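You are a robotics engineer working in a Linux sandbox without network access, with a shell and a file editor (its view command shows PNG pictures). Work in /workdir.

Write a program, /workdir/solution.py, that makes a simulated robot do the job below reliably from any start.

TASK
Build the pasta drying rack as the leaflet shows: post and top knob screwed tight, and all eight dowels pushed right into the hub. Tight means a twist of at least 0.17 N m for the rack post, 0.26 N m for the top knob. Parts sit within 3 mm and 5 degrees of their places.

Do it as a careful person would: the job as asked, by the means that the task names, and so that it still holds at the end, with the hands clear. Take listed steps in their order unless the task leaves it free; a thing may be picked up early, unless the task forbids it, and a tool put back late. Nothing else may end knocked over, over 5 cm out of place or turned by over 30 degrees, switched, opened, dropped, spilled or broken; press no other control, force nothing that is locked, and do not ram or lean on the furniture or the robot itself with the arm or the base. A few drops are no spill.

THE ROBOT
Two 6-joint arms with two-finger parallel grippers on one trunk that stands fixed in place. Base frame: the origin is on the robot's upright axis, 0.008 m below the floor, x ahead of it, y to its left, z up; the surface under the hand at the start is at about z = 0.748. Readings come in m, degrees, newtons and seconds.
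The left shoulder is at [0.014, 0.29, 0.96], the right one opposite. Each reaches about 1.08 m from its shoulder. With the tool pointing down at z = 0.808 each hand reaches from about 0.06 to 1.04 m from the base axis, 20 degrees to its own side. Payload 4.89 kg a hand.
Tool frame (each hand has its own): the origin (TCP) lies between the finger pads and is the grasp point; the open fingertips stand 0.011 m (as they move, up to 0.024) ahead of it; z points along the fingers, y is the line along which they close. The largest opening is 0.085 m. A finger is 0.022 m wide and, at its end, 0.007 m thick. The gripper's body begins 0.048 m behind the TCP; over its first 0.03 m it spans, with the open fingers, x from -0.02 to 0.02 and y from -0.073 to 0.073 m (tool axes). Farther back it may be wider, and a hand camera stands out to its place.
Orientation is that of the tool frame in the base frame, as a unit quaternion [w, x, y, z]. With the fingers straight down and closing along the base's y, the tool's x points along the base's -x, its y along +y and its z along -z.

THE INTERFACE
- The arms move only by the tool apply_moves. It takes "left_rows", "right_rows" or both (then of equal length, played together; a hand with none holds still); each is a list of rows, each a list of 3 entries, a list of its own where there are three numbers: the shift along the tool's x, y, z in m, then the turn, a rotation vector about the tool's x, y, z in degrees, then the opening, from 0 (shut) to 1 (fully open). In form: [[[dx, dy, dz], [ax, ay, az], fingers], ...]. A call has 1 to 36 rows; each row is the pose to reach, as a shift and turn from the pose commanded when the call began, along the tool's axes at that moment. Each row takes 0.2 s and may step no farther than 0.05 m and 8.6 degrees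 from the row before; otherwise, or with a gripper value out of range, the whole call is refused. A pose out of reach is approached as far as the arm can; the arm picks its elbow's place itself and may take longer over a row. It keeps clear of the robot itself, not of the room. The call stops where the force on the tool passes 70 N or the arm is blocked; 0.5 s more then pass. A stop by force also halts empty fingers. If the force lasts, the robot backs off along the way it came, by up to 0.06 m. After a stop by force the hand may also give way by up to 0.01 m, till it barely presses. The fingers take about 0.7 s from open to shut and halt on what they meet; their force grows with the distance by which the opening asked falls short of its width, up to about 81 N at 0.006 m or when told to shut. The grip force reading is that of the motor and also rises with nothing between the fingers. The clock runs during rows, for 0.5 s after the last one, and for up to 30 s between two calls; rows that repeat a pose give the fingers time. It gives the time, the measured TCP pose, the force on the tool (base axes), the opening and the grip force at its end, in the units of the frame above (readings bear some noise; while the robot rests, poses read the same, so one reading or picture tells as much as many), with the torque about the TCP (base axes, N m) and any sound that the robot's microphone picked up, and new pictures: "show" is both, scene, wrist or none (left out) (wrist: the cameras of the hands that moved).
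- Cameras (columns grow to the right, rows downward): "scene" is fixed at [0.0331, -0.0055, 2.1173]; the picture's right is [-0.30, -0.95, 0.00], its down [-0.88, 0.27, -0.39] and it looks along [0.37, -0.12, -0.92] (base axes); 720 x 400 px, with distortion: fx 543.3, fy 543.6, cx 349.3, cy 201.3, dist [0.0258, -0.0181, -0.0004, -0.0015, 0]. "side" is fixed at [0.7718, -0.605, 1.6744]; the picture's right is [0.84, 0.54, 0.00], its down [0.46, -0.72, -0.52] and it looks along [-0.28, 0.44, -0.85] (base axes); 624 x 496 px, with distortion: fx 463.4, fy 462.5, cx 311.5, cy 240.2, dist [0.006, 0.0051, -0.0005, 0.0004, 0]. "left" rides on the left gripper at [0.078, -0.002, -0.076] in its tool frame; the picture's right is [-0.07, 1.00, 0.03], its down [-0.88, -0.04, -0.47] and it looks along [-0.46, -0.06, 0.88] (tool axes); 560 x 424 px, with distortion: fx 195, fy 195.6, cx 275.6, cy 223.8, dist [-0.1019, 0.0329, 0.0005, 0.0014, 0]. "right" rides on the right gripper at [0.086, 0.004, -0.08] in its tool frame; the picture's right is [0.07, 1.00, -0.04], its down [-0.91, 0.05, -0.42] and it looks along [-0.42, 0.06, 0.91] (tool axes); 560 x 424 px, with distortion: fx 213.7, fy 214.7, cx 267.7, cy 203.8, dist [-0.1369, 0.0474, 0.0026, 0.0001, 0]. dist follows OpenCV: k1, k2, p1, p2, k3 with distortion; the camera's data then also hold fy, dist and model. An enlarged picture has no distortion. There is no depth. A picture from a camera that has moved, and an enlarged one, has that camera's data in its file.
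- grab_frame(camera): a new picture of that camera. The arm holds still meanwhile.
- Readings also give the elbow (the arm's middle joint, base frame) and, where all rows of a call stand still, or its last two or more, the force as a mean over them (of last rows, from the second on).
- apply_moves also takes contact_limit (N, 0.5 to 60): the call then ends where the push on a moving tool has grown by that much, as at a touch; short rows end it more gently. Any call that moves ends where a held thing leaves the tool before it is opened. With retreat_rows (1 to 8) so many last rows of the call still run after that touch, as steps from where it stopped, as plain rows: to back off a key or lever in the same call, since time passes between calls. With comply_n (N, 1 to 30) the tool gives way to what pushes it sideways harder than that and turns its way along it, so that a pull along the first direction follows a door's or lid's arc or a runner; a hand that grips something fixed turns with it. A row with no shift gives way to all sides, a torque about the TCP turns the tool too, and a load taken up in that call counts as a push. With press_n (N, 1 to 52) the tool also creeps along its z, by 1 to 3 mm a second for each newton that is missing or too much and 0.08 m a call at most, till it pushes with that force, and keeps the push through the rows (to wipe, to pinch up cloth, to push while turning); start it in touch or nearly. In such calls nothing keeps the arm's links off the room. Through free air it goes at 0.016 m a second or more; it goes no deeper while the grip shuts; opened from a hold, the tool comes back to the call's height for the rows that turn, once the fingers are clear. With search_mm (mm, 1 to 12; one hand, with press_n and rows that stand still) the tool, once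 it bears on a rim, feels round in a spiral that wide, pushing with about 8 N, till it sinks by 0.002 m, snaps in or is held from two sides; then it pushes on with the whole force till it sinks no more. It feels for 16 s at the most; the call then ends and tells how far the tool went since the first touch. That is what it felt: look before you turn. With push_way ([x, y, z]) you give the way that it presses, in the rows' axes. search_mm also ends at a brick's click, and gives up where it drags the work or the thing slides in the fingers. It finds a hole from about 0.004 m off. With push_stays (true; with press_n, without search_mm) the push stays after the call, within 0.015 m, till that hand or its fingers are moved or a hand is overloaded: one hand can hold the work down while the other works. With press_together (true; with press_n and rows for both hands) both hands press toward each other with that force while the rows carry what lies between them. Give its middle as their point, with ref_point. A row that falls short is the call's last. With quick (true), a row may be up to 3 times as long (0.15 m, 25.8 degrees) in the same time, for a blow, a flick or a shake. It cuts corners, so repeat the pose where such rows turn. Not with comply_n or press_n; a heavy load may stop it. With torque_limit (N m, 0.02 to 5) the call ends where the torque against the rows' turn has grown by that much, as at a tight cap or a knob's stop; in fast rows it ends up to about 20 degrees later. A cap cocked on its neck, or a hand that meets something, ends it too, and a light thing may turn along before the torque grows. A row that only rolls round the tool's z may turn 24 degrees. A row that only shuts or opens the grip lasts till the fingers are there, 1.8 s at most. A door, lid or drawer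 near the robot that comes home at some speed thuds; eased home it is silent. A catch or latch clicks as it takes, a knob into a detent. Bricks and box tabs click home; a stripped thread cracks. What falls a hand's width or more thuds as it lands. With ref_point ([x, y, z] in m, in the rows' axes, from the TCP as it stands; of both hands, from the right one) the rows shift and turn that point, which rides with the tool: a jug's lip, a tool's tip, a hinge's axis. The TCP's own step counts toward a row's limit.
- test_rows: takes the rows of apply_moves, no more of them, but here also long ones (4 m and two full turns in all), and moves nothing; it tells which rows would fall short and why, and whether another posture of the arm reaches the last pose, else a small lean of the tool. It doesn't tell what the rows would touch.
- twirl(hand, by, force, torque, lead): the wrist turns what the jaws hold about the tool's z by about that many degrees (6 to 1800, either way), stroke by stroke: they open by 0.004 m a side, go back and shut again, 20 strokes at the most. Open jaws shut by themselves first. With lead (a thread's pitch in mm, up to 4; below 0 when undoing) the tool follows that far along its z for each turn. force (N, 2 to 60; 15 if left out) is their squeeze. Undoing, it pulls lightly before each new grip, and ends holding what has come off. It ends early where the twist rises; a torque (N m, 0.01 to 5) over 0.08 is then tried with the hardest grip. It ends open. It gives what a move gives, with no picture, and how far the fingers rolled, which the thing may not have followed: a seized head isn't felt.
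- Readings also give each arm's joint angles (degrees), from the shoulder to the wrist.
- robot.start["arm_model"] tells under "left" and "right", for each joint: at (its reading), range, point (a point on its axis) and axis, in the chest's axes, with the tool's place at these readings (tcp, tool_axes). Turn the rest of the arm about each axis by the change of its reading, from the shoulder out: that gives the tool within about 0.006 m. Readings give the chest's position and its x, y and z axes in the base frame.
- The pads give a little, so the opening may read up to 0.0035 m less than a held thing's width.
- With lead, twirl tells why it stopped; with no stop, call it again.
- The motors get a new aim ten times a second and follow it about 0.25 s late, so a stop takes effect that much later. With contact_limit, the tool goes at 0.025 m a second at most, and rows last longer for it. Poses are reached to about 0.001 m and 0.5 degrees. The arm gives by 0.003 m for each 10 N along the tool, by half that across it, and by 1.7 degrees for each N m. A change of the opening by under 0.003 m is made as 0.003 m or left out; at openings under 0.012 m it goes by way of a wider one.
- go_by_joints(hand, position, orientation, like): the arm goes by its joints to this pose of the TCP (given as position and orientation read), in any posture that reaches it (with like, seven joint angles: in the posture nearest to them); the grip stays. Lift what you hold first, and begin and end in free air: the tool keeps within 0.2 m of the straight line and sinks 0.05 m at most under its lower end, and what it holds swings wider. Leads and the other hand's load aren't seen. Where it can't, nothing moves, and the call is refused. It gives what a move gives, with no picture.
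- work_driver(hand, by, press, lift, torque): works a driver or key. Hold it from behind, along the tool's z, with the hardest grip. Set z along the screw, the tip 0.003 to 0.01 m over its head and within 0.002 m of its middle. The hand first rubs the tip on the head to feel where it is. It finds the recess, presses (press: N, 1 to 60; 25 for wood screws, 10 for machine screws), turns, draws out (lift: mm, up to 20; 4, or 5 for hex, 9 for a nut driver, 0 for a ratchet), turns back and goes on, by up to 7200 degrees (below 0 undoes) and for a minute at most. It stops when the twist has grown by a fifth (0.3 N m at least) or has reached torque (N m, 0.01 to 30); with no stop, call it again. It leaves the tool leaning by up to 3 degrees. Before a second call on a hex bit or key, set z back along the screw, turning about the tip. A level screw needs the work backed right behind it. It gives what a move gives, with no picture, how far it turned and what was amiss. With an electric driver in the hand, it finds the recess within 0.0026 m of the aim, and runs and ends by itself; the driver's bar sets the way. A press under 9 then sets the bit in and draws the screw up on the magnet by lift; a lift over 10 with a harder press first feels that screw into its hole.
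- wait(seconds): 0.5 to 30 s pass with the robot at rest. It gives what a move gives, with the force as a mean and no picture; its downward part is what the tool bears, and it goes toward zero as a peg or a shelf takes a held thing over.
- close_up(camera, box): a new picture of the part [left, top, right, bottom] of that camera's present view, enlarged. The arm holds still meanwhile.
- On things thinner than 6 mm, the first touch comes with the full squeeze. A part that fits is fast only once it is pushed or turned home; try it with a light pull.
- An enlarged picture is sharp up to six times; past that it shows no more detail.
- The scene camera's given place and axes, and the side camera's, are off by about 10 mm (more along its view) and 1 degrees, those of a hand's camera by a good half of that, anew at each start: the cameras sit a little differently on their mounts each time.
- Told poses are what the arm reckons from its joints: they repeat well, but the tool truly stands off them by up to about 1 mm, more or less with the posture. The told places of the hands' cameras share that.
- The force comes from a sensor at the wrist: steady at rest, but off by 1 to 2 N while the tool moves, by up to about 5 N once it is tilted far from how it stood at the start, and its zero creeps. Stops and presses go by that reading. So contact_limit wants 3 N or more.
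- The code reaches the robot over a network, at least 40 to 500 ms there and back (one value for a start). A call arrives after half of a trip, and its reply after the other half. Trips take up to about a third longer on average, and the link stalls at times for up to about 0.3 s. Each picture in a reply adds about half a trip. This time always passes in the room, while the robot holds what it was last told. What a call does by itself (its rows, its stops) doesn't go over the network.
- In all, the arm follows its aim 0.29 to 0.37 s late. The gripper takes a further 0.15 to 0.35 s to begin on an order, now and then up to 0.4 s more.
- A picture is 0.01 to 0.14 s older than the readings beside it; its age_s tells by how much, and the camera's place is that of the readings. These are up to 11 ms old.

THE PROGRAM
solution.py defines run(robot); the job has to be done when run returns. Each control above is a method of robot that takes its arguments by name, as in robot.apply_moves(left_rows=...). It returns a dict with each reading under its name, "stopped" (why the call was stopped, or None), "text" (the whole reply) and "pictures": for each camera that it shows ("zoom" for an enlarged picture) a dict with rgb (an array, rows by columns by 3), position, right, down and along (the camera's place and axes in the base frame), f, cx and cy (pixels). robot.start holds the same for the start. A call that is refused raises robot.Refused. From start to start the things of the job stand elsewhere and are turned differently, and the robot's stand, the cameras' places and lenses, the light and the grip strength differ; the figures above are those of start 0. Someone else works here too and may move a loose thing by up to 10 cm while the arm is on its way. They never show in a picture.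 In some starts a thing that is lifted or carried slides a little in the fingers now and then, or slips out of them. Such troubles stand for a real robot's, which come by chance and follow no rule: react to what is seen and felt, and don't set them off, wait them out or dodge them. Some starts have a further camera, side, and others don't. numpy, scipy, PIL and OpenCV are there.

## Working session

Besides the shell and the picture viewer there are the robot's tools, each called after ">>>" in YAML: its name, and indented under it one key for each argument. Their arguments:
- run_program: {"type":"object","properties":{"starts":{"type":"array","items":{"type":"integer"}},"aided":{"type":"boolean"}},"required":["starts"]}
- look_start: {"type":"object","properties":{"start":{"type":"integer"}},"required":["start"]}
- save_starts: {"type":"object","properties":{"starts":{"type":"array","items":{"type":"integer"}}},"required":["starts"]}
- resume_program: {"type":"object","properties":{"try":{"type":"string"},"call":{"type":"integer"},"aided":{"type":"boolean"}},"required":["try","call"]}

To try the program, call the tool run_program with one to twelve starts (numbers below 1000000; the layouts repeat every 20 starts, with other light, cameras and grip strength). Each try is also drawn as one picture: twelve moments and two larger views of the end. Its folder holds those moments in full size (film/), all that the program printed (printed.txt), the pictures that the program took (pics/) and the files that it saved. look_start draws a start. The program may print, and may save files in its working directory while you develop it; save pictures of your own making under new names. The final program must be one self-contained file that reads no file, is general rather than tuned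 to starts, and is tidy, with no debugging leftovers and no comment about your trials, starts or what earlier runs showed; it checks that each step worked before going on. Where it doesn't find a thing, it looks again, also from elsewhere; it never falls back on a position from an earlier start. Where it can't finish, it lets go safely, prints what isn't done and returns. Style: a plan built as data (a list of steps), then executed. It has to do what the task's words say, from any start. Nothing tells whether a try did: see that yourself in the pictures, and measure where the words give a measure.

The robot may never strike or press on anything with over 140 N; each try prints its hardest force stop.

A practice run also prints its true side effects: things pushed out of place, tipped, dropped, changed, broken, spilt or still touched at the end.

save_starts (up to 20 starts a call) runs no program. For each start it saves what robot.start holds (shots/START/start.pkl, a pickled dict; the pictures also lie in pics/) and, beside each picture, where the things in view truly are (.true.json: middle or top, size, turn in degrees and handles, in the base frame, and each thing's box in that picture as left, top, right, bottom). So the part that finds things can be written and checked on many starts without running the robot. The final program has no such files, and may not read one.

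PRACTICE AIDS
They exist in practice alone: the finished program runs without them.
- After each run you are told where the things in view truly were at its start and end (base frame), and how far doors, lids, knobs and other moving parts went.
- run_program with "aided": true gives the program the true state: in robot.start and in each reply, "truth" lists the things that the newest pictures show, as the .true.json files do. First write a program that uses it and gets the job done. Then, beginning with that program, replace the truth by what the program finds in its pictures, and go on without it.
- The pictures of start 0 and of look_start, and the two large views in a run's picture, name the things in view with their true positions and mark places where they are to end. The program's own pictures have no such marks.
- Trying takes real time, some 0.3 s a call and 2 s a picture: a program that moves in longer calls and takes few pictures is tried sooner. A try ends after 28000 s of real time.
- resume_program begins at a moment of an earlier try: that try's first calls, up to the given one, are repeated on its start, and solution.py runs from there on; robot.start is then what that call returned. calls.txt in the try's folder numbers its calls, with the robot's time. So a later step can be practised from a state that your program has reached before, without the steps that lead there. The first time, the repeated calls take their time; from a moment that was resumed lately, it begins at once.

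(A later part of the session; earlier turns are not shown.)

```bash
        self.scale, self.base = 1.0, None
        self.wanted = dict(PARTS)
        self.spots, self.duds = {}, []
        self.built = []

    @property
    def table(self):
        return TABLE_GUESS if self.base is None else self.base[2]

    def scaled(self, frame, extra=0.0):
        return frame @ np.diag([self.scale + extra] * 3 + [1])

    def along(self, part, distance):
        """The point on a part's axis at a nominal distance from its lower end."""
        return apply(part, UP * distance * self.scale)

    def extent(self, kind, part):
        return apply(self.scaled(part), np.vstack([solid.corners for solid in kind.shape]))

    def rack_hiders(self):
        """Blocks round whatever stands on the foot."""
        return [(BLOCK, block(ball[:3] - UP * ball[3], ball[:3] + UP * ball[3], ball[3], ball[3]))
                for ball in self.pilot.rack]

    def refine(self, views, kind, guess, spread, reach, about=None, hiders=()):
        """The part's pose that best fits the views, and how well. spread is given in the axes of about."""
        about = pose(self.along(guess, kind.length / 2), guess[:3, :3]) if about is None else about
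        local = inverse(about) @ guess
        sights = [Sight(view, kind.shape, lambda values: self.scaled(about @ nudge(values) @ local),
                        gripper_hiders(view.tool, view.opening) + list(hiders)) for view in views]
        try:
            values, support = fit(sights, spread, reach)
        except Setback:
            return guess, 0.0
        return about @ nudge(values) @ local, support

    def rest(self, *hands):
        for hand in hands:
            self.pilot.travel(hand, hand.rest)

    # -- the whole table

    def overview(self, attempt=0):
        """Pictures of the table from above, from other places with each attempt. Both hands end at rest."""
        views = []
        for hand in sorted(self.hands, key=lambda hand: -hand.flank * place(hand.now)[1]):
            hand.opening = hand.opening if hand.load else FULL_OPENING
            self.rest(hand)
            views.append(hand.picture())
        x, y, yaw = ((0.62, 0.2, -25), (0.5, 0.1, 0), (0.66, 0.36, -70), (0.62, 0.12, 50))[attempt % 4]
        for hand in self.hands:
            self.pilot.travel(hand, pose([x, y * hand.flank, 1.19], leaning(yaw * hand.flank)))
            views.append(hand.picture())
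            self.rest(hand)
        return views

    def find_foot(self, views):
        top = TopView(views, [0.7, 0, self.table + FOOT_TOP], (0.45, 0.7), 0.004)
        scales = (0.94, 1.0, 1.07) if self.base is None else (self.scale,)
        found = [spot for scale in scales for spot in top.find(FOOT_KIND.pattern, scale, 0.25)]
        if not found:
            raise Setback("the foot is not in view")
        self.base = max(found, key=lambda spot: spot[0])[1] - UP * FOOT_TOP

    def find_parts(self, views):
        """Notes where the loose parts seem to be, and maps everything else as an obstacle."""
        hiders = self.rack_hiders()
        top = TopView(views, [0.68, 0, self.table + 0.024], (0.5, 0.9), 0.002, hiders)
        claimed = np.array([[*self.base, 0.11 * self.scale]])
        room = Room(views, self.table, claimed, hiders)
        taken = np.empty((0, 4))
        for kind, count in self.wanted.items():
            found = [(score - 0.25 * sum(kind is other and norm(point - at) < 0.02 for other, at in self.duds), point, yaw)
                     for score, point, yaw in (top.find(kind.pattern, self.scale, 0.25) if count else [])
                     if room.beyond_edges(point).max() < 0 and (norm(level(taken[:, :3] - point)) > taken[:, 3]).all()]
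            self.spots[kind] = [spot[1:] for spot in sorted(found, key=lambda spot: -spot[0])[:count]]
            for point, yaw in self.spots[kind]:
                half = heading(yaw) * self.scale * (kind.length - kind.pattern.length / 2) * bool(kind.cradle)
                taken = np.vstack([taken, balls_along(point - half, point + half, kind.radius + 0.004, 25)])
        self.pilot.room = Room(views, self.table, np.vstack([claimed, taken + [0, 0, 0, 0.03]]), hiders)
        self.pilot.floor = self.table + 0.025

    def look_again(self):
        """Finds the foot and the loose parts afresh. The obstacles stay as mapped before the rack stood in the way."""
        room, self.looks = self.pilot.room, getattr(self, "looks", 0) + 1
        views = self.overview(self.looks)
        self.find_parts(views)
        self.pilot.room = room if len(self.pilot.rack) else self.pilot.room
        return views

    def calibrate(self, hand):
        """Finds the hand camera's true seat, the foot's place and the parts' scale from five views of the foot."""
        target = self.base + UP * FOOT_TOP
        self.rest(self.rig.other(hand))

        def aimed(distance, roll, least):
            options = [(tilt, pose(target, leaning(hand.outward(target) + aside, tilt) @ rotation(UP * (roll + aside)))
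                        @ pose(-UP * distance), abs(aside) + 2 * tilt)
                       for tilt in range(least, 60, 5) for aside in (0, -25, 25)]
            return min(options, key=lambda option: self.pilot.strain(hand, [option[1]]) + 0.005 * option[2])[:2]

        steepest = max(aimed(0.12, roll, 5)[0] for roll in (-80, 80))
        close, wide = [], []
        for distance, roll, least in ((0.3, -80, 5), (0.12, -80, 5), (0.12, -50, min(steepest + 27, 50)),
                                      (0.12, 80, 5), (0.3, 80, 5)):
            self.pilot.travel(hand, aimed(distance, roll, least)[1])
            close.append(hand.close_up([target + 0.105 * heading(yaw) for yaw in range(0, 360, 30)]))
            if distance > 0.2:
                wide.append(hand.picture())

        def seen_from(view):
            return lambda values: (view.eye @ inverse(view.eye @ nudge(values))
                                   @ self.scaled(pose(self.base + values[6:9]), values[9]))

        results = []
        for self.scale in (0.95, 1.0, 1.05):
            sights = [Sight(view, FOOT, seen_from(view), gripper_hiders(view.tool, view.opening)) for view in close]
            results.append((*fit(sights, [0.006] * 3 + [0.7] * 3 + [0.02] * 3 + [0.05], 0.035), self.scale))
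        values, support, self.scale = max(results, key=lambda result: result[1])
        if support < 0.7:
            raise Setback("the views of the foot do not agree")
        hand.camera.correction = hand.camera.correction @ nudge(values)
        self.base, self.scale = self.base + values[6:9], self.scale + values[9]
        return wide

    # -- one loose part

    def lying_poses(self, kind, eye, point, yaw):
        """The poses that a part may have, if it shows at point from eye."""
        if not kind.cradle:
            turns = (0, 15, 30) if kind is HUB_KIND else (0,)
            return [pose(level(point) + UP * self.table, rotation(UP * turn)) for turn in turns]
        poses = []
        for height, turn in itertools.product((kind.cradle, kind.radius), (0, 180) if kind is POST_KIND else (0,)):
            middle = eye + (point - eye) * (eye[2] - self.table - height * self.scale) / (eye[2] - point[2])
            way = heading(yaw + turn)
            poses.append(pose(middle - way * kind.pattern.length * self.scale / 2, axes_along(way, UP)))
        return poses

    @staticmethod
    def lying_spread(kind):
        return [0.005, 0.005, 0.005, 4, 2, 0.01] if kind.cradle else [0.005, 0.005, 0.0007, 0.2, 0.2, 10]

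    def hover_pose(self, hands, point):
        """The hand that best looks straight down on a point, and its pose."""
        options = []
        for hand, aside, tilt, height in itertools.product(hands, (0, -35, 35, -70, 70), (0, 15, 30), (0.24, 0.32, 0.42)):
            axes = leaning(hand.outward(point) + aside, tilt)
            tool = pose(point + axes @ (unit(np.array([0.25, 0, -1])) * height - place(hand.camera.seat)), axes)
            effort = 0.001 * abs(aside) + 0.01 * tilt + 2 * height + 0.3 * norm(point - hand.arm.base)
            options.append((self.pilot.strain(hand, [tool]) + effort, hand, tool))
        return min(options, key=lambda option: option[0])[1:]

    def locate(self, kind, hands, point):
        """Looks closely for a part at or near a point. Returns its pose, a close view and the ground around it."""
        for _ in range(2):
            hand, tool = self.hover_pose(hands, point)
            self.rest(*(other for other in hands if other is not hand))
            hand.opening = FULL_OPENING
            self.pilot.travel(hand, tool)
            view = hand.picture()
            middle = level(point) + UP * (self.table + 0.024)
            top = TopView([view], middle, 0.17 + kind.length / 2, 0.002, self.rack_hiders())
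            found = sorted(top.find(kind.pattern, self.scale, 0.3), key=lambda spot: 2 * norm(spot[1] - middle) - spot[0])
            for _, spot, yaw in found[:3]:
                guesses = self.lying_poses(kind, place(view.eye), spot, yaw)
                close = hand.close_up(np.vstack([self.extent(kind, guess) for guess in guesses]))
                part, support = max((self.refine([close], kind, guess, self.lying_spread(kind), 0.007)
                                     for guess in guesses), key=lambda result: result[1])
                if support > 0.65:
                    return part, close, top
            if not found or norm(found[0][1] - middle) < 0.02:
                break
            point = found[0][1]
        self.duds.append((kind, point))
        raise Setback(f"the {kind.name} is not where it was seen")

    def hold_on(self, kind, part, yaw, tilt):
        """The tool pose that holds a part. For a rod, yaw is not used: the fingers lean toward its leading end."""
        point, depth = self.along(part, kind.held_at), 0.014
        if kind.cradle:
            yaw, depth = bearing(-axis_of(part) * np.sign(tilt)), 0.006 + kind.radius * 0.85
        elif kind is HUB_KIND:
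            point = point + UP * 0.009 * np.sin(np.radians(tilt))
            depth = point[2] - self.along(part, 0.024)[2] - 0.0022
        return pinch(point, min(depth, point[2] - self.table - 0.0015), yaw, tilt, kind.waist * self.scale)

    def reversed_rod(self, kind, part):
        return part @ pose(UP * kind.length * self.scale, rotation([180, 0, 0]))

    def grasps(self, kind, hands, part, onward, top=None):
        """The best way to take a part, as (cost, hand, part, yaw, tilt). onward rates what comes after."""
        options = []
        for hand, tilt in itertools.product(hands, kind.tilts):
            later = onward(hand, inverse(self.hold_on(kind, part, 0, tilt)) @ part) + 0.006 * abs(tilt - kind.tilts[0])
            ends = [part, self.reversed_rod(kind, part)] if kind is DOWEL_KIND else [part]
            for end, aside in itertools.product(ends, [0] if kind.cradle else range(-135, 136, 15)):
                yaw = hand.outward(place(part)) + aside
                tool = self.hold_on(kind, end, yaw, tilt)
                cost = later + 0.0005 * abs(aside) + 0.2 * norm(place(tool) - 0.2 * axis_of(tool) - hand.arm.base)
                cost += self.pilot.strain(hand, [tool, shifted(tool, UP * 0.07)]) if cost < np.inf else 0
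                if top and not kind.cradle:
                    low = apply(tool, [[x, y, 0.015] for x in (-0.01, 0.01) for y in (-0.04, -0.03, 0.03, 0.04)]
                                + [[0.1, y, z] for y in (-0.02, 0.02) for z in (-0.07, -0.1) if tilt > 25])
                    cost += 1 - top.share((1, 0, 0, 0), low)
                options.append((cost, hand, end, yaw, tilt))
        return min(options, key=lambda option: option[0])

    def fetch(self, kind, hands, onward, spot=0):
        """Picks up a part with one of the hands, and returns that hand."""
        if not self.spots[kind]:
            raise Setback(f"no loose {kind.name} is in view")
        part, close, top = self.locate(kind, hands, self.spots[kind][spot][0])
        cost, hand, part, yaw, tilt = self.grasps(kind, hands, part, onward, top)
        if cost > 12:
            raise Setback(f"there is no clear way to take the {kind.name}")
        self.rest(*(other for other in hands if other is not hand))
        self.pilot.travel(hand, shifted(self.hold_on(kind, part, yaw, tilt), UP * 0.06))
        nearer = hand.close_up(self.extent(kind, part))
        part, support = self.refine([nearer] + [close] * (close.camera is hand.camera), kind, part,
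                                    self.lying_spread(kind), 0.005)
        if support < 0.45:
            raise Setback(f"the {kind.name} has moved")
        tool, waist = self.hold_on(kind, part, yaw, tilt), kind.waist * self.scale
        hand.grip(waist + 0.02)
        hand.move(shifted(tool, UP * 0.035))
        hand.aim = hand.now
        if hand.feel(tool, 0.004, 8):
            if place(hand.now)[2] > place(tool)[2] + 0.004:
                raise Setback(f"the fingers met something beside the {kind.name}")
            hand.move(shifted(hand.now, UP * 0.002))
        hand.grip(0)
        if abs(hand.width - waist) > 0.004:
            hand.grip(waist + 0.02)
            raise Setback(f"the fingers did not close on the {kind.name}")
        in_hand = inverse(hand.now) @ part
        held = self.along(in_hand, kind.held_at)
        in_hand = turned(in_hand, swing(axis_of(in_hand), axis_of(in_hand) * [1, 0, 1]), held)
        hand.load = Load(kind, shifted(in_hand, [0, -held[1], 0]), part, hand.width, self.scale)
        middle = self.along(part, kind.length / 2)
        del self.spots[kind][np.argmin([norm(point - middle) for point, _ in self.spots[kind]])]
        hand.move(shifted(hand.aim, UP * 0.07), 0.015)
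        return hand

    def put_back(self, hand):
        """Sets the carried part down where it was taken from."""
        load = hand.load
        tool = load.source @ inverse(load.in_hand)
        self.pilot.travel(hand, shifted(tool, UP * 0.06))
        hand.feel(shifted(tool, -UP * 0.03), 0.003)
        self.let_go(hand)

    def let_go(self, hand, rise=0.06):
        """Opens the fingers and draws the hand up and away."""
        hand.load = None
        hand.grip(min(hand.width + 0.02, FULL_OPENING))
        self.draw_back(hand, rise)

    @staticmethod
    def draw_back(hand, rise):
        inward = unit(level(hand.arm.base - place(hand.now)))
        goals = [shifted(hand.now, UP * rise + inward * back) for back in (0, 0.01, 0.02, 0.04)]
        hand.move(next((goal for goal in goals if hand.arm.solve(goal) is not None), goals[-1]), 0.02)

E
cat > src/80_job.py <<'E'

# ---------------------------------------------------------------- building the rack

@dataclass
class Stance:
    """A hand on something that turns about the rack's axis. It may swing tool from low to high degrees."""

    hand: Hand
    tilt: float
    tool: np.ndarray
    about: np.ndarray
    low: float
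    high: float
    angle: float = 0.0

    def at(self, angle):
        return turned(self.tool, UP * angle, self.about)

    def recentre(self, point):
        self.tool, self.about = shifted(self.tool, point - self.about), point

    def swing_to(self, angle, rate=None, lead=0.0, **options):
        """Swings by rate degrees a row, sinking by lead each clockwise turn. Tells whether it was stopped."""
        rate = min(rate or 22, 22 if abs(axis_of(self.tool)[2]) > 0.9999999 else 8)
        angles = np.linspace(self.angle, angle, 2 + int(abs(angle - self.angle) / rate))[1:]
        stopped = self.hand.play([shifted(self.at(a), UP * lead * (a - self.angle) / 360) for a in angles], **options)
        if stopped:
            reached = bearing(self.hand.now[:3, 1]) - bearing(self.tool[:3, 1])
            angle = (self.angle + angle) / 2 + wrap(reached - (self.angle + angle) / 2)
        self.recentre(self.about + UP * lead * (angle - self.angle) / 360)
        self.angle = angle
        return bool(stopped)

    def twist(self, zero):
        """The torque with which the work resists a clockwise turn."""
        force, torque = self.hand.wrench() - zero
        return (torque + np.cross(place(self.hand.now) - self.about, force))[2]


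@dataclass
class Team:
    """One hand holds the hub while the other pushes dowels along way. offset leads from the pusher's readings to the holder's."""

    holder: Stance
    pusher: Hand
    way: np.ndarray
    offset: np.ndarray = None


class Builder(Bench):
    """The steps of the leaflet."""

    def __init__(self, robot):
        super().__init__(robot)
        self.hub_yaw, self.filled = 0.0, set()
        self.team = self.knob_stance = None
        self.views, self.calibrated = [View(hand.camera.wide, hand.camera, hand.width) for hand in self.hands], []

    def on_axis(self, height):
        return self.base + UP * height * self.scale

    def seat_of(self, kind):
        """Where a part sits in the finished rack."""
        height = {FOOT_KIND: 0, POST_KIND: FOOT_TOP, HUB_KIND: FOOT_TOP + POST_SHOULDER,
                  KNOB_KIND: FOOT_TOP + POST_SHOULDER + HUB_HEIGHT}[kind]
        return pose(self.on_axis(height), rotation(UP * self.hub_yaw * (kind is HUB_KIND)))

    def dowel_seat(self, hub, hole, out=0.0):
        """The pose of a dowel in one of the hub's holes, drawn back by out."""
        way = heading(45 * hole)
        return hub @ pose((way * (HUB_FACE - HOLE_DEPTH) + UP * HOLE_HEIGHT) * self.scale + way * out, axes_along(way, UP))

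    def note_fitted(self, kind):
        self.wanted[kind] -= 1
        self.outline_rack()

    def outline_rack(self):
        balls = [np.empty((0, 4))]
        hub = self.along(self.seat_of(HUB_KIND), HOLE_HEIGHT)
        if not self.wanted[POST_KIND]:
            top = self.along(self.seat_of(KNOB_KIND), 0 if self.wanted[KNOB_KIND] else 0.025)
            balls.append(balls_along(self.on_axis(0.04), top, 0.018, 12))
        if not self.wanted[HUB_KIND]:
            balls.append([[*hub, 0.038 * self.scale]])
        for hole in self.filled:
            way = heading(self.hub_yaw + 45 * hole) * self.scale
            balls.append(balls_along(hub + way * 0.05, hub + way * 0.17, 0.013, 7))
        self.pilot.rack = np.vstack(balls)

    def sight_rack(self, hand, kind, hiders=(), rise=0.0):
        """Measures a fitted part with this hand's camera, and takes the rack's axis from it."""
        guess = shifted(self.seat_of(kind), UP * rise)
        points = self.extent(kind, guess)
        view = hand.close_up(points[points[:, 2] > points[:, 2].max() - 0.07])
        lean = 1.0 if kind is HUB_KIND else 0.05
        about = pose(self.along(guess, kind.length - 0.02))
        part, support = self.refine([view], kind, guess, [0.005, 0.005, 0.002, lean, lean, 8], 0.012, about, hiders)
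        if support < 0.5:
            raise Setback(f"the {kind.name} is not seen where the rack should stand")
        self.base = level(self.along(part, kind.length - 0.02)) + UP * self.table
        if kind is HUB_KIND:
            self.hub_yaw = bearing(part[:3, 0])
        self.outline_rack()
        return part

    def sight_load(self, hand, view, offset=np.zeros(3), hiders=()):
        """Measures how the carried part sits in the fingers. offset leads from the hand's readings to the view's."""
        load, tool = hand.load, shifted(hand.now, offset)
        about = tool @ pose([0, 0, 0.012])
        hiders = list(hiders) + gripper_hiders(tool, hand.width) * (view.camera is not hand.camera)
        spread = [0.006, 0.0002, 0.006, 0.15, 6, 0.15] if load.kind.cradle else [0.004, 0.0005, 0.004, 0.7, 5, 0.7]
        best, best_support = None, 0.0
        for pitch in (0, -6, 6, -13, 13, -21, 21):
            for spin in (0, -15, 15) if load.kind is HUB_KIND else (0,):
                guess = turned(tool @ load.in_hand @ pose([0, 0, 0], rotation(UP * spin)), tool[:3, 1] * pitch, place(about))
                if load.kind is HUB_KIND:
                    guess = self.refine([view], load.kind, guess, [0.004] * 3 + [3, 3, 10], 0.012, None, hiders)[0]
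                part, support = self.refine([view], load.kind, guess, spread, 0.015, about, hiders)
                if support > best_support + 0.03:
                    best, best_support = part, support
            if best_support > 0.8:
                break
        if best_support < 0.5:
            raise Setback(f"the {load.kind.name} cannot be made out in the fingers")
        load.in_hand = inverse(tool) @ best
        return best

    # -- setting a part on the rack

    def upright_over(self, in_hand, point, yaw):
        """The tool pose, coming from yaw, that holds a part upright with its lower end at point."""
        spine = axis_of(in_hand)
        carried = pose(place(in_hand), axes_along(spine, np.cross([0, 1, 0], spine)))
        return pose(point, rotation(UP * yaw)) @ inverse(carried)

    def placing(self, kind, hand, in_hand):
        """The best way to bring a carried part over the rack, as (cost, yaw, tool pose to look from)."""
        tip = self.on_axis(0.032 if kind is POST_KIND else FOOT_TOP + POST_LENGTH)
        options = []
        for turn in range(-90, 91, 15):
            yaw = hand.outward(tip) + turn
            over, seated = (self.upright_over(in_hand, point, yaw) for point in (tip + UP * 0.025, place(self.seat_of(kind))))
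            for away in (180,) if kind is POST_KIND else (-90, 90):
                look = shifted(over, heading(yaw + away) * 0.075)
                cost = self.pilot.strain(hand, [look, over, seated, shifted(seated, UP * 0.05)])
                options.append((cost + 0.002 * abs(turn - 30 * (kind is KNOB_KIND)), yaw, look))
        return min(options, key=lambda option: option[0])

    def bring(self, kind):
        """Fetches a part for the top of the rack, unless a hand still carries it."""
        def onward(hand, in_hand):
            cost = self.placing(kind, hand, in_hand)[0]
            if kind is KNOB_KIND and cost < np.inf:
                tool = self.upright_over(in_hand, self.on_axis(FOOT_TOP + POST_LENGTH), hand.outward(self.base))
                cost += 60 / (10 + np.ptp(self.pilot.sweep(hand, [tool], self.base)))
            return cost

        return next((hand for hand in self.hands if hand.load), None) or self.fetch(kind, self.hands, onward)

    def lower_on(self, hand, under, tip, sinks):
        """Lines the carried part up with the part under it and lowers it until it rests, sinks below that part's tip."""
        kind = hand.load.kind
        for attempt in range(3):
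            cost, yaw, look = self.placing(kind, hand, hand.load.in_hand)
            if cost > 12:
                raise Setback(f"the {kind.name} cannot be brought over the rack as it is held")
            self.pilot.travel(hand, look)
            points = self.extent(kind, hand.now @ hand.load.in_hand)
            points = np.vstack([points[points[:, 2] < place(hand.now)[2] + 0.02], place(hand.now)])
            carried = self.sight_load(hand, hand.close_up(points))
            top = self.along(self.sight_rack(hand, under, [(kind.shape, self.scaled(carried))]), tip)
            touching = self.upright_over(hand.load.in_hand, top, yaw)
            hand.move(shifted(touching, UP * 0.02))
            hand.settle(shifted(touching, UP * 0.005))
            touched = hand.feel(shifted(touching, -UP * (sinks + 0.005)))
            if attempt and sinks and place(touching)[2] - place(hand.now)[2] < sinks - 0.0025:
                hand.play([hand.aim] * 2, press_n=9, search_mm=4, push_way=(-hand.aim[2, :3]).tolist())
            if touched and abs(place(touching)[2] - place(hand.now)[2] - sinks) < 0.0025:
                return
            hand.aim = hand.now
            hand.move(shifted(hand.now, UP * (place(touching)[2] + 0.025 - place(hand.now)[2])), 0.005)
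        raise Setback(f"the {kind.name} does not go onto the {under.name}")

    # -- turning things about the rack's axis

    def stances(self, hand, holding, yaw):
        """For each tilt at which the hand can hold on from yaw, a stance. holding(yaw, tilt) gives the tool pose."""
        for tilt in TOP_TILTS:
            tool = holding(yaw, tilt)
            if self.pilot.strain(hand, [tool, shifted(tool, UP * 0.055)]) < np.inf:
                about = level(self.base) + UP * place(tool)[2]
                yield Stance(hand, tilt, tool, about, *self.pilot.sweep(hand, [tool], about))

    def take_stance(self, stance, kind, width, rise=0.0):
        """Comes down with open fingers round a fitted part, after a look at it."""
        hand, expected = stance.hand, self.along(self.seat_of(kind), kind.length - 0.02) + UP * rise
        hand.opening = FULL_OPENING
        self.pilot.travel(hand, shifted(stance.tool, UP * 0.055))
        part = self.sight_rack(hand, kind, rise=rise)
        stance.recentre(stance.about + self.along(part, kind.length - 0.02) - expected)
        hand.opening = width + 0.016
        hand.settle(stance.tool)

    def turning_stance(self, holding):
        options = [stance for hand in self.hands for stance in self.stances(hand, holding, hand.outward(self.base))]
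        best = max(options, default=None, key=lambda stance: min(stance.high - stance.low, 300) * (1 + (stance.tilt == 0))
                   - 3 * stance.tilt - 100 * norm(place(stance.hand.now) - stance.about))
        if best is None or best.high - best.low < 40:
            raise Setback("neither hand can turn the top of the rack")
        self.rest(self.rig.other(best.hand))
        return best

    def regrip(self, stance, width, angle, opening):
        """Lets go, swings to angle and grips again. Returns the wrench from just before the grip."""
        hand = stance.hand
        if hand.opening < width + 0.01:
            hand.grip(width + 0.014)
        if norm(rotation_vector(inverse(hand.aim) @ stance.at(stance.angle))) > 1e-6:
            hand.move(stance.at(stance.angle))
        stance.swing_to(angle)
        zero = hand.wrench()
        hand.grip(opening)
        return zero

    def screw_down(self, stance, width, free_turn, limit):
        """Turns clockwise, stroke by stroke, until the thread resists; slowly once free_turn is used up."""
        lead, turn = THREAD_PITCH * self.scale, 0.0
        while turn < free_turn + 1000:
            brisk = np.clip(free_turn - turn, 0, stance.high - stance.low)
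            self.regrip(stance, width, stance.high, width - 0.003)
            if abs(stance.hand.width - width) > 0.004:
                raise Setback("the part to be turned is not between the fingers")
            stopped = brisk > 5 and stance.swing_to(stance.high - brisk, None, lead, torque_limit=limit + 0.05)
            if not stopped and stance.angle > stance.low:
                stopped = stance.swing_to(stance.low, 6, lead, torque_limit=limit)
            turn += stance.high - stance.angle
            if stopped:
                return turn
        raise Setback("the thread does not come to an end")

    def tighten(self, stance, width, wanted, step):
        """Twists in small steps, pressing down so that the foot cannot turn along. Returns the torque reached."""
        hand = stance.hand
        zero = self.regrip(stance, width, min(stance.high, max(stance.low + 70, 30)), 0)
        press, torques = hand.give(-UP * 28), [0.0, 0.0]
        hand.move(shifted(hand.aim, press), 0.003)
        while stance.angle - step >= stance.low and len(torques) < 18 and min(torques[-2:]) < wanted:
            stance.angle -= step if torques[-1] < 0.6 * wanted else step / 3
            hand.follow([shifted(stance.at(stance.angle), press)] * 3)
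            torques.append(stance.twist(zero))
        hand.move(stance.at(stance.angle), 0.003)
        hand.grip(width + 0.014)
        return max(map(min, zip(torques, torques[1:])))

    def screw_tight(self, stance, width, free_turn, needed, wanted, step):
        for _ in range(5):
            free_turn -= self.screw_down(stance, width, free_turn, 0.7 * needed)
            if self.tighten(stance, width, wanted, step) > 1.5 * needed:
                self.let_go(stance.hand)
                return
        raise Setback("the thread does not come tight")

    # -- dowels

    def form_team(self, pusher):
        """Puts the other hand on the hub's collar, its fingers in line with the way the dowels will be pushed."""
        holder, hub = self.rig.other(pusher), self.seat_of(HUB_KIND)
        options = []
        for turn, side, tilt in itertools.product(range(-70, 71, 10), (-90, 90), TOP_TILTS):
            yaw = pusher.outward(self.base) + turn
            hold = self.hold_on(HUB_KIND, hub, yaw + side, tilt)
            cost = self.pilot.strain(holder, [hold, shifted(hold, UP * 0.055)]) + 0.008 * tilt + 0.001 * abs(turn)
            if cost < np.inf:
                seats = [self.dowel_seat(pose(place(hub), rotation(UP * yaw)), 4, out) for out in (0, 0.05)]
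                pushes = [self.hold_on(DOWEL_KIND, seat, 0, DOWEL_KIND.tilts[0]) for seat in seats]
                cost += self.pilot.strain(pusher, pushes + [shifted(pushes[1], UP * 0.05)], holder.arm.solve(hold))
                options.append((cost + 0.002 * abs(wrap(yaw + side - holder.outward(self.base))), yaw, hold, tilt))
        teams = []
        for cost, yaw, hold, tilt in sorted(options, key=lambda option: option[0])[:12]:
            stance = Stance(holder, tilt, hold, place(hub), *self.pilot.sweep(holder, [hold], self.base))
            if cost < 12 and stance.high - stance.low >= 30:
                teams.append((cost + 30 / min(stance.high - stance.low, 120), Team(stance, pusher, heading(yaw))))
        if not teams:
            raise Setback("the hands cannot both reach the hub")
        team = min(teams, key=lambda option: option[0])[1]
        self.rest(pusher)
        self.take_stance(team.holder, HUB_KIND, HUB_KIND.waist * self.scale)
        self.team = team
        holder.grip(0)
        if abs(holder.width - HUB_KIND.waist * self.scale) > 0.004:
            raise Setback("the fingers did not close on the hub")
        seat = self.dowel_seat(pose(place(self.seat_of(HUB_KIND)), rotation(UP * bearing(team.way))), 4, 0.025)
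        pusher.opening = FULL_OPENING
        self.pilot.travel(pusher, shifted(self.hold_on(DOWEL_KIND, seat, 0, DOWEL_KIND.tilts[0]), UP * 0.045))
        hiders = [(DOWEL, self.scaled(self.dowel_seat(self.seat_of(HUB_KIND), hole))) for hole in self.filled]
        seen = self.sight_rack(pusher, HUB_KIND, hiders + gripper_hiders(holder.now, holder.width))
        team.offset = self.along(self.sight_rack(holder, HUB_KIND, hiders), HOLE_HEIGHT) - self.along(seen, HOLE_HEIGHT)
        if norm(team.offset) > 0.005:
            raise Setback("the two cameras disagree about the hub")

    def disband(self):
        if self.team:
            team, self.team = self.team, None
            self.let_go(team.holder.hand)

    def sight_hub(self, hand):
        hiders = [(DOWEL, self.scaled(self.dowel_seat(self.seat_of(HUB_KIND), hole))) for hole in self.filled]
        return self.sight_rack(hand, HUB_KIND, hiders)

    def present(self, holes):
        """Turns the hub until the nearest of these holes faces the pusher. Returns that hole."""
        stance, width = self.team.holder, HUB_KIND.waist * self.scale

        def missing(hole):
            return wrap(bearing(-self.team.way) - self.hub_yaw - 45 * hole)

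        def carry_to(angle):
            self.hub_yaw += angle - stance.angle
            if abs(angle - stance.angle) > 0.3 and stance.swing_to(angle, 8, torque_limit=0.6):
                self.hub_yaw += stance.angle - angle
                raise Setback("the hub does not turn freely")

        hole = min(holes, key=lambda hole: abs(missing(hole)))
        for _ in range(10):
            if abs(stance.angle + missing(hole)) > 5:
                carry_to(np.clip(stance.angle + missing(hole) + np.clip(-missing(hole), stance.low, stance.high),
                                 stance.low, stance.high))
                self.regrip(stance, width, np.clip(-missing(hole), stance.low, stance.high), 0)
                continue
            carry_to(stance.angle + missing(hole))
            self.sight_hub(stance.hand)
            if abs(missing(hole)) < 2:
                return hole
        raise Setback("the hub does not follow the fingers")

    def line_up(self, hole):
        """Brings the carried dowel's tip just in front of the hole, as the holder's camera sees them. Returns the gap."""
        hand, holder, offset = self.team.pusher, self.team.holder.hand, self.team.offset
        depth = HOLE_DEPTH * self.scale

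        def tool_for(hub, gap):
            seat, spine = self.dowel_seat(hub, hole, depth + gap), axis_of(hand.load.in_hand)
            return shifted(seat @ inverse(pose(place(hand.load.in_hand), axes_along(spine, -UP))), -offset)

        hub = self.seat_of(HUB_KIND)
        self.pilot.travel(hand, shifted(tool_for(hub, 0.045), UP * 0.04))
        hub = self.sight_hub(holder)
        hand.move(tool_for(hub, 0.03), 0.015)
        for _ in range(5):
            carried = shifted(hand.now, offset) @ hand.load.in_hand
            view = holder.close_up([self.along(carried, -0.015), self.along(carried, 0.075)])
            carried = self.sight_load(hand, view, offset, [(HUB, self.scaled(hub))])
            error = inverse(self.dowel_seat(hub, hole, depth)) @ carried
            if norm(place(error)[:2]) < 0.0006 and place(error)[2] < 0.008 and norm(axis_of(error)[:2]) < 0.015:
                return place(error)[2]
            hand.aim = hand.now
            hand.settle(tool_for(hub, 0.006))
        raise Setback("the dowel cannot be lined up with its hole")

    def push_home(self, way, travel):
        """Pushes along way, the holder bracing against it, until the dowel stalls after about travel. Returns how far it went."""
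        hand, holder = self.team.pusher, self.team.holder.hand
        zero = hand.weigh()[0]
        aims, starts = (hand.aim, holder.aim), (place(hand.now), place(holder.now))
        advance = brace = drift = gone = force = sliding = stiff = 0.0
        aside, home = np.zeros(3), False
        while not home and force < 60 and gone < travel + 0.005:
            closing = 0.0025 if force < 50 else 0.0015
            share = drift + 0.45 * stiff * closing
            advance, brace = advance + closing - share, brace + share
            goals = shifted(aims[0], way * advance + aside), shifted(aims[1], -way * brace)
            if self.rig.play({hand: [goals[0]] * 3, holder: [goals[1]] * 3}):
                break
            felt = hand.wrench()[0] - zero
            drift = (place(holder.now) - starts[1]) @ way
            before, gone, force = gone, (place(hand.now) - starts[0]) @ way - drift, -felt @ way
            stiff = np.clip(1 - (gone - before) / closing, 0, 1) * (force > 3)
            sliding = force if stiff < 0.6 else sliding
            home = gone > travel - 0.002 and stiff > 0.7 and force > min(sliding + 9, 58)
            across = felt + way * force
            aside = aside + hand.give(across) * 0.7 * (norm(across) > 2)
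            if gone < travel - 0.85 * HOLE_DEPTH * self.scale and force > 14:
                break
        goals = shifted(aims[0], way * gone + aside), aims[1]
        self.rig.play({one: line(one.aim, goal, norm(place(one.aim) - place(goal)) / 3.5 + 1e-6)
                       for one, goal in zip((hand, holder), goals)})
        return gone, home

    def choose_dowel(self):
        """The pusher and the number of the spot to take the next dowel from."""
        options = []
        for (number, (point, yaw)), hand in itertools.product(enumerate(self.spots[DOWEL_KIND]), self.hands):
            part = self.lying_poses(DOWEL_KIND, point + UP, point, yaw)[0]
            cost = self.grasps(DOWEL_KIND, [hand], part, lambda *_: 0)[0]
            cost += 8 * ramp(hand.flank * (self.base[1] - point[1]), 0, 0.15)
            options.append((cost + 3 * bool(self.team and self.team.pusher is not hand), number, hand))
        cost, number, hand = min(options, key=lambda option: option[0], default=(np.inf, None, None))
        if cost == np.inf:
            raise Setback("no loose dowel is in view and in reach")
        return hand, number

    # -- the steps

    def survey(self):
        self.looks = getattr(self, "looks", -1) + 1
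        views = self.overview(self.looks) + self.views
        self.views = []
        self.find_foot(views)
        self.find_parts(views)
        for hand in self.hands:
            if hand not in self.calibrated:
                views += self.calibrate(hand)
                self.calibrated.append(hand)
        self.find_parts(views)

    def set_post(self):
        hand = self.bring(POST_KIND)
        self.lower_on(hand, FOOT_KIND, 0.032, 0.0055 * self.scale)
        hand.load = None
        hand.grip(hand.width + 0.03)
        self.note_fitted(POST_KIND)
        hand.move(hand.now @ pose(-UP * 0.08), 0.02)

    def screw_post(self):
        width, proud = 0.0142 * self.scale, 0.0045 * self.scale
        point = self.along(self.seat_of(POST_KIND), POST_SHOULDER + 0.02) + UP * proud
        stance = self.turning_stance(lambda yaw, tilt: pinch(point, 0.02 * self.scale - 0.003, yaw, tilt, width))
        self.take_stance(stance, POST_KIND, width, proud)
        self.screw_tight(stance, width, 1150, POST_TORQUE, 0.45, 4)

    def set_hub(self):
        hand = self.bring(HUB_KIND)
        self.lower_on(hand, POST_KIND, POST_LENGTH, (POST_LENGTH - POST_SHOULDER) * self.scale)
        self.hub_yaw = bearing((hand.now @ hand.load.in_hand)[:3, 0])
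        self.note_fitted(HUB_KIND)
        self.let_go(hand)

    def fit_dowel(self):
        hand, spot = self.choose_dowel()
        if not self.team or self.team.pusher is not hand:
            self.disband()
            self.form_team(hand)
        self.fetch(DOWEL_KIND, [hand], lambda *_: 0, spot)
        free = [hole for hole in range(8) if hole not in self.filled]
        crosswise = [hole for hole in free if all((hole - other) % 2 == 0 for other in self.filled)]
        hole = self.present(crosswise or free)
        travel = self.line_up(hole) + HOLE_DEPTH * self.scale
        gone, home = self.push_home(-axis_of(hand.now @ hand.load.in_hand), travel)
        if not home:
            raise Setback("the dowel did not go home")
        self.filled.add(hole)
        self.note_fitted(DOWEL_KIND)
        self.let_go(hand, 0.05)

    def set_knob(self):
        hand = self.bring(KNOB_KIND)
        self.lower_on(hand, HUB_KIND, POST_LENGTH - POST_SHOULDER, 0.0)
        about = place(hand.now @ hand.load.in_hand)
        stance = Stance(hand, 0, shifted(hand.now, -UP * 0.001), about, *self.pilot.sweep(hand, [hand.now], about))
        stance.swing_to(max(stance.low, -170), 8, THREAD_PITCH * self.scale)
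        hand.move(shifted(hand.aim, UP * 0.001))
        zero = hand.weigh()[0]
        hand.move(shifted(hand.aim, UP * 0.002), 0.001)
        pull = (zero - hand.weigh()[0])[2]
        hand.move(shifted(hand.aim, -UP * 0.002), 0.001)
        if pull < 2:
            raise Setback("the knob has not caught the thread")
        self.note_fitted(KNOB_KIND)
        self.let_go(hand)

    def screw_knob(self):
        width, proud = KNOB_KIND.waist * self.scale, 0.0085 * self.scale
        knob = shifted(self.seat_of(KNOB_KIND), UP * proud)
        stance = self.turning_stance(lambda yaw, tilt: self.hold_on(KNOB_KIND, knob, yaw, tilt))
        self.take_stance(stance, KNOB_KIND, width, proud)
        self.screw_tight(stance, width, 2300, KNOB_TORQUE, 0.9, 5)

    def clear_hands(self):
        self.disband()
        self.rest(*self.hands)

    def recover(self):
        """Frees both hands after a setback and looks at the table again."""
        for hand in self.hands:
            if hand.load:
                self.put_back(hand)
        self.disband()
        if len(self.calibrated) == 2:
            self.look_again()


# ---------------------------------------------------------------- the plan

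POST_TORQUE, KNOB_TORQUE = 0.17, 0.26
ATTEMPTS = 5

PLAN = [
    ("find the parts", Builder.survey),
    ("stand the post on the foot's stud", Builder.set_post),
    ("screw the post tight", Builder.screw_post),
    ("slide the hub onto the post", Builder.set_hub),
    *[(f"push dowel {number} into the hub", Builder.fit_dowel) for number in range(1, 9)],
    ("let go of the hub", Builder.disband),
    ("start the top knob on its thread", Builder.set_knob),
    ("screw the top knob tight", Builder.screw_knob),
    ("take the hands away", Builder.clear_hands),
]


def run(robot):
    builder = Builder(robot)
    for number, (name, step) in enumerate(PLAN):
        for attempt in range(ATTEMPTS):
            try:
                if attempt:
                    builder.recover()
                step(builder)
                break
            except (Setback, robot.Refused) as trouble:
                print(f"{name}: {trouble}")
        else:
            print("Not done: " + "; ".join(name for name, _ in PLAN[number:]))
            return
    print("The rack is built.")
E
cat > dev/wrap.py <<'E'


# ======== development wrapper (not part of the final program)
import pickle as _pk, time as _tm, traceback as _tb, os as _os, builtins as _bi, sys as _sys
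np.set_printoptions(precision=3,suppress=True,linewidth=200)
class _D: n=0; fit=0; f=None; t0=_tm.time(); clock=0; truth=[]; b=None; fails=0
def log(*a):
    _D.f=_D.f or open('log.txt','w'); _bi.print(f'[{_D.n} {_D.clock:.0f}s]',*a,file=_D.f,flush=True)
def print(*a):
    log('PRINT',*a); _bi.print(*a); _D.fails+=1
    if _D.fails>CFG.get('fails',99) : raise _Stop()
class _Stop(Exception): pass
class _Proxy:
    def __init__(s,r): s._r=r; s.start=r.start; s.Refused=r.Refused
    def __getattr__(s,name):
        def call(**k):
            r=getattr(s._r,name)(**k); _D.n+=1; _D.clock=r.get('clock',_D.clock)
            if r.get('truth'): _D.truth=r['truth']
            if name=='apply_moves':
                extra=[l[:150] for l in r['text'].split('\n') if l and not l.startswith(('left_','right_','chest','clock','left joints','right joints'))]
                if extra: log('  note',extra)
                who=[f.name for f in _tb.extract_stack()]
                for h in('left','right'):
                    if h+'_rows' in k and set(who)&set(CFG.get('trace',())): log('   ',who[-4:-2],h[0],len(k[h+'_rows']),r[h+'_position'],'F',r[h+'_ft_force'],'T',r[h+'_ft_torque'],'w',r[h+'_grip_width'],r[h+'_gripper_force'])
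            return r
        return call
_fit=fit
def fit(sights,spread,reach):
    x,sup=_fit(sights,spread,reach); _D.last=(sights,x,sup)
    who=[f.name for f in _tb.extract_stack() if f.name in('calibrate','locate','fetch','sight_rack','sight_load','inspect')][-1:]
    key=(id(sights[0].view),id(sights[0].shape)); 
    if key!=getattr(_D,'key',None): _D.key=key; _D.best=-1; _D.fit+=1
    if sup>_D.best:
        _D.best=sup; q=sights[0]; im=q.view.rgb.copy(); ok=(np.abs(q.misfit(x))<1+0.0003*q.density)&(q.trust>0.3)
        for p,o in zip(q.pixels_at(x),ok): cv2.circle(im,tuple(np.rint(p*16).astype(int).tolist()),16,(0,255,255) if o else (255,0,0),-1,cv2.LINE_AA,4)
        cv2.putText(im,'%.2f'%sup,(3,32),0,.5,(255,255,0)); _os.makedirs('fits',exist_ok=True); cv2.imwrite(f'fits/{_D.n:03d}_{"".join(who)}.jpg',im[...,::-1])
    return x,sup
_NAMES={'foot':'marble foot','post':'rack post','hub':'rack hub','dowel':'drying dowel','knob':'top knob'}
def _err(b,kind,part):
    c=b.along(part,(0.032 if kind.name=='foot' else kind.length)/2); T=[t for t in _D.truth if t['name']==_NAMES[kind.name]]
    s=f'{kind.name} at {c.round(4)} axis {axis_of(part)} sup {_D.best:.2f}'
    if T: t=min(T,key=lambda t:norm(c-t['centre'])); s+=f" err {((c-t['centre'])*1000).round(1)} true yaw {t['yaw']} tilt {t['tilt']}"
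    return s
def _hook(cls,name,after):
    if not hasattr(cls,name): return
    f=getattr(cls,name)
    def g(*a,**k):
        r=f(*a,**k); after(r,*a,**k); return r
    setattr(cls,name,g)
_hook(Bench,'locate',lambda r,b,kind,*a,**k:log('locate',_err(b,kind,r[0])))
_hook(Bench,'fetch',lambda r,b,*a,**k:log('fetched',r.side,'w',r.width,'in_hand',place(r.load.in_hand)*1000,axis_of(r.load.in_hand)))
_hook(Bench,'calibrate',lambda r,b,h:log('calibrated',h.side,place(h.camera.correction)*1000,'s %.4f'%b.scale,_err(b,FOOT_KIND,pose(b.base))))
_hook(Bench,'find_parts',lambda r,b,v:(log('spots',{k.name:[tuple((p[:2]*1000).round().astype(int).tolist()) for p,*_ in s] for k,s in b.spots.items()}),cv2.imwrite('room.png',(b.pilot.room.heights.clip(0,1)**.5*255).astype(np.uint8)[::-1,::-1])))
_hook(Builder,'sight_rack',lambda r,b,h,kind,*a,**k:log('rack',h.side,_err(b,kind,r),'yaw %.1f'%b.hub_yaw))
_hook(Builder,'sight_load',lambda r,b,h,*a,**k:log('load',_err(b,h.load.kind,r),'in_hand',place(h.load.in_hand)*1000,axis_of(h.load.in_hand)))
_hook(Builder,'take_stance',lambda r,b,s,*a,**k:log('stance',s.hand.side,'tilt',s.tilt,s.low,s.high))
_hook(Builder,'screw_down',lambda r,*a,**k:log('screw_down turned',r))
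_hook(Builder,'tighten',lambda r,*a,**k:log('tighten',r))
_hook(Stance,'twist',lambda r,s,z:log('   twist %.2f at %.1f'%(r,s.angle),(s.hand.wrench()-z)[0].round(1)))
_hook(Builder,'form_team',lambda r,b,*a:log('team way %.0f'%bearing(b.team.way),'offset',b.team.offset*1000))
_hook(Builder,'push_home',lambda r,b,w,t,*a,**k:log('push',r,'of',round(t,4)))
def _route(r,p,h,e):
    c=max(p.crowding(h,np.linspace(a,b,30)).max() for a,b in zip(r,r[1:]))
    if c>0.6: log('  route',h.side,len(r),'crowding %.2f'%c,'ends',p.crowding(h,[r[0],r[-1]]))
_hook(Pilot,'route',_route)
def _grasps(r,b,kind,hands,part,onward,top=None):
    if top: log('grasp cost %.2f'%r[0],r[1].side,'yaw %.0f'%r[3],'tilt',r[4])
_hook(Bench,'grasps',_grasps)
_KINDS={k.name:k for k in(FOOT_KIND,POST_KIND,HUB_KIND,DOWEL_KIND,KNOB_KIND)}
class _P(_pk.Pickler):
    def persistent_id(s,o):
        if isinstance(o,Kind): return ('kind',o.name)
        if isinstance(o,_Proxy): return ('robot',0)
        if isinstance(o,type) and globals().get(o.__name__) is o: return ('class',o.__name__)
        if isinstance(o,np.ndarray) and o.size>1e6: return ('field',0)
_run=run
def run(robot):
    global PLAN,Builder
    px=_Proxy(robot); B=Builder; first=0
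    if CFG.get('state'):
        class U(_pk.Unpickler):
            def persistent_load(s,i): return {'kind':lambda:_KINDS[i[1]],'robot':lambda:px,'class':lambda:globals()[i[1]],'field':lambda:None}[i[0]]()
        first,_D.n,b=U(open(CFG['state'],'rb')).load(); r=b.pilot.room
        r.field=np.float32(ndimage.distance_transform_edt(~(np.arange(0,.8,.01)<=r.heights[...,None]))*.01); Builder=lambda r:b
    def stepper(i,name,f):
        def g(b,*a):
            _D.b=b; log('== STEP',i,name,'real %.0f'%(_tm.time()-_D.t0))
            if i: _os.makedirs('state',exist_ok=True); _P(open(f'state/{i:02d}_{_D.n}.pkl','wb')).dump((i,_D.n,b))
            if i>=CFG.get('stop',99): raise _Stop()
            return f(b,*a)
        return g
    PLAN=[(p[0],stepper(i,*p[:2]),*p[2:]) for i,p in enumerate(PLAN)][first:]
    try:
        if 'experiment' in globals(): experiment(b if CFG.get('state') else B(px),px)
        else: _run(px)
    except _Stop: pass
    except Exception: log(_tb.format_exc()); _bi.print('CRASH')
    log('END real %.0f'%(_tm.time()-_D.t0))
E
cat > dev/mk.sh <<'E'
#!/bin/bash
# usage: mk.sh ["dict(...)" [experiment.py]]   (no args: clean build)
cd /workdir; cat src/*.py > solution.py
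if [ -n "$1" ]; then echo "CFG=$1" >> solution.py; cat dev/wrap.py $2 >> solution.py; fi
python3 -c "import solution"
E
chmod +x dev/mk.sh; dev/mk.sh "dict(fails=0,trace=('push_home','lower_on','set_knob','screw_down'))"
```

```text
(no output)
```

>>> run_program:
  starts: [100]
  aided: true

```text
start 100: the program ran to its end; ended at 495 s after 294 calls; force stops 0; side effects: rack hub is still touched; rack arm1 is still touched; picture: runs/020_start100/film.png
truly, at the start (base frame, m): marble foot middle [0.659, -0.197, 0.765], turned 9.0 degrees; rack hub middle [0.574, -0.019, 0.77], turned -90.0 degrees; drying dowel middle [0.656, 0.264, 0.774], turned -134.0 degrees; drying dowel middle [0.626, 0.228, 0.774], turned -134.0 degrees; drying dowel middle [0.595, 0.192, 0.774], turned -134.0 degrees; drying dowel middle [0.558, 0.164, 0.774], turned -134.0 degrees; drying dowel middle [0.439, -0.394, 0.774], turned -71.0 degrees; drying dowel middle [0.458, -0.438, 0.774], turned -71.0 degrees; drying dowel middle [0.466, -0.483, 0.774], turned -71.0 degrees; drying dowel middle [0.484, -0.526, 0.774], turned -71.0 degrees; rack post middle [0.455, -0.06, 0.784], turned 18.0 degrees; top knob middle [0.634, -0.382, 0.766], turned 11.0 degrees; dowel cradle middle [0.462, -0.46, 0.76], turned -71.0 degrees; balsamic bottle middle [0.73, -0.597, 0.824], turned 98.0 degrees; post cradle middle [0.448, -0.034, 0.764], turned 18.0 degrees; tumbler middle [0.577, -0.676, 0.794], turned 122.0 degrees
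truly, at the end (base frame, m): marble foot middle [0.657, -0.201, 0.765], turned 8.0 degrees; rack hub middle [0.656, -0.2, 1.032], turned 113.0 degrees; drying dowel middle [0.656, 0.264, 0.774], turned -134.0 degrees; drying dowel middle [0.604, -0.079, 1.022], turned -157.0 degrees; drying dowel middle [0.753, -0.159, 1.024], turned 113.0 degrees; drying dowel middle [0.696, -0.296, 1.024], turned 23.0 degrees; drying dowel middle [0.439, -0.394, 0.774], turned -71.0 degrees; drying dowel middle [0.458, -0.438, 0.774], turned -71.0 degrees; drying dowel middle [0.466, -0.483, 0.774], turned -71.0 degrees; drying dowel middle [0.484, -0.526, 0.774], turned -71.0 degrees; rack post middle [0.656, -0.201, 0.918], turned 178.0 degrees; top knob middle [0.634, -0.382, 0.766], turned 11.0 degrees; post cradle middle [0.448, -0.034, 0.764], turned 18.0 degrees; leaflet middle [0.901, 0.043, 0.882], turned -98.0 degrees; dowel cradle middle [0.609, 0.211, 0.76], turned -134.0 degrees; dowel cradle middle [0.462, -0.46, 0.76], turned -71.0 degrees
push dowel 3 into the hub: the dowel cannot be lined up with its hole
```

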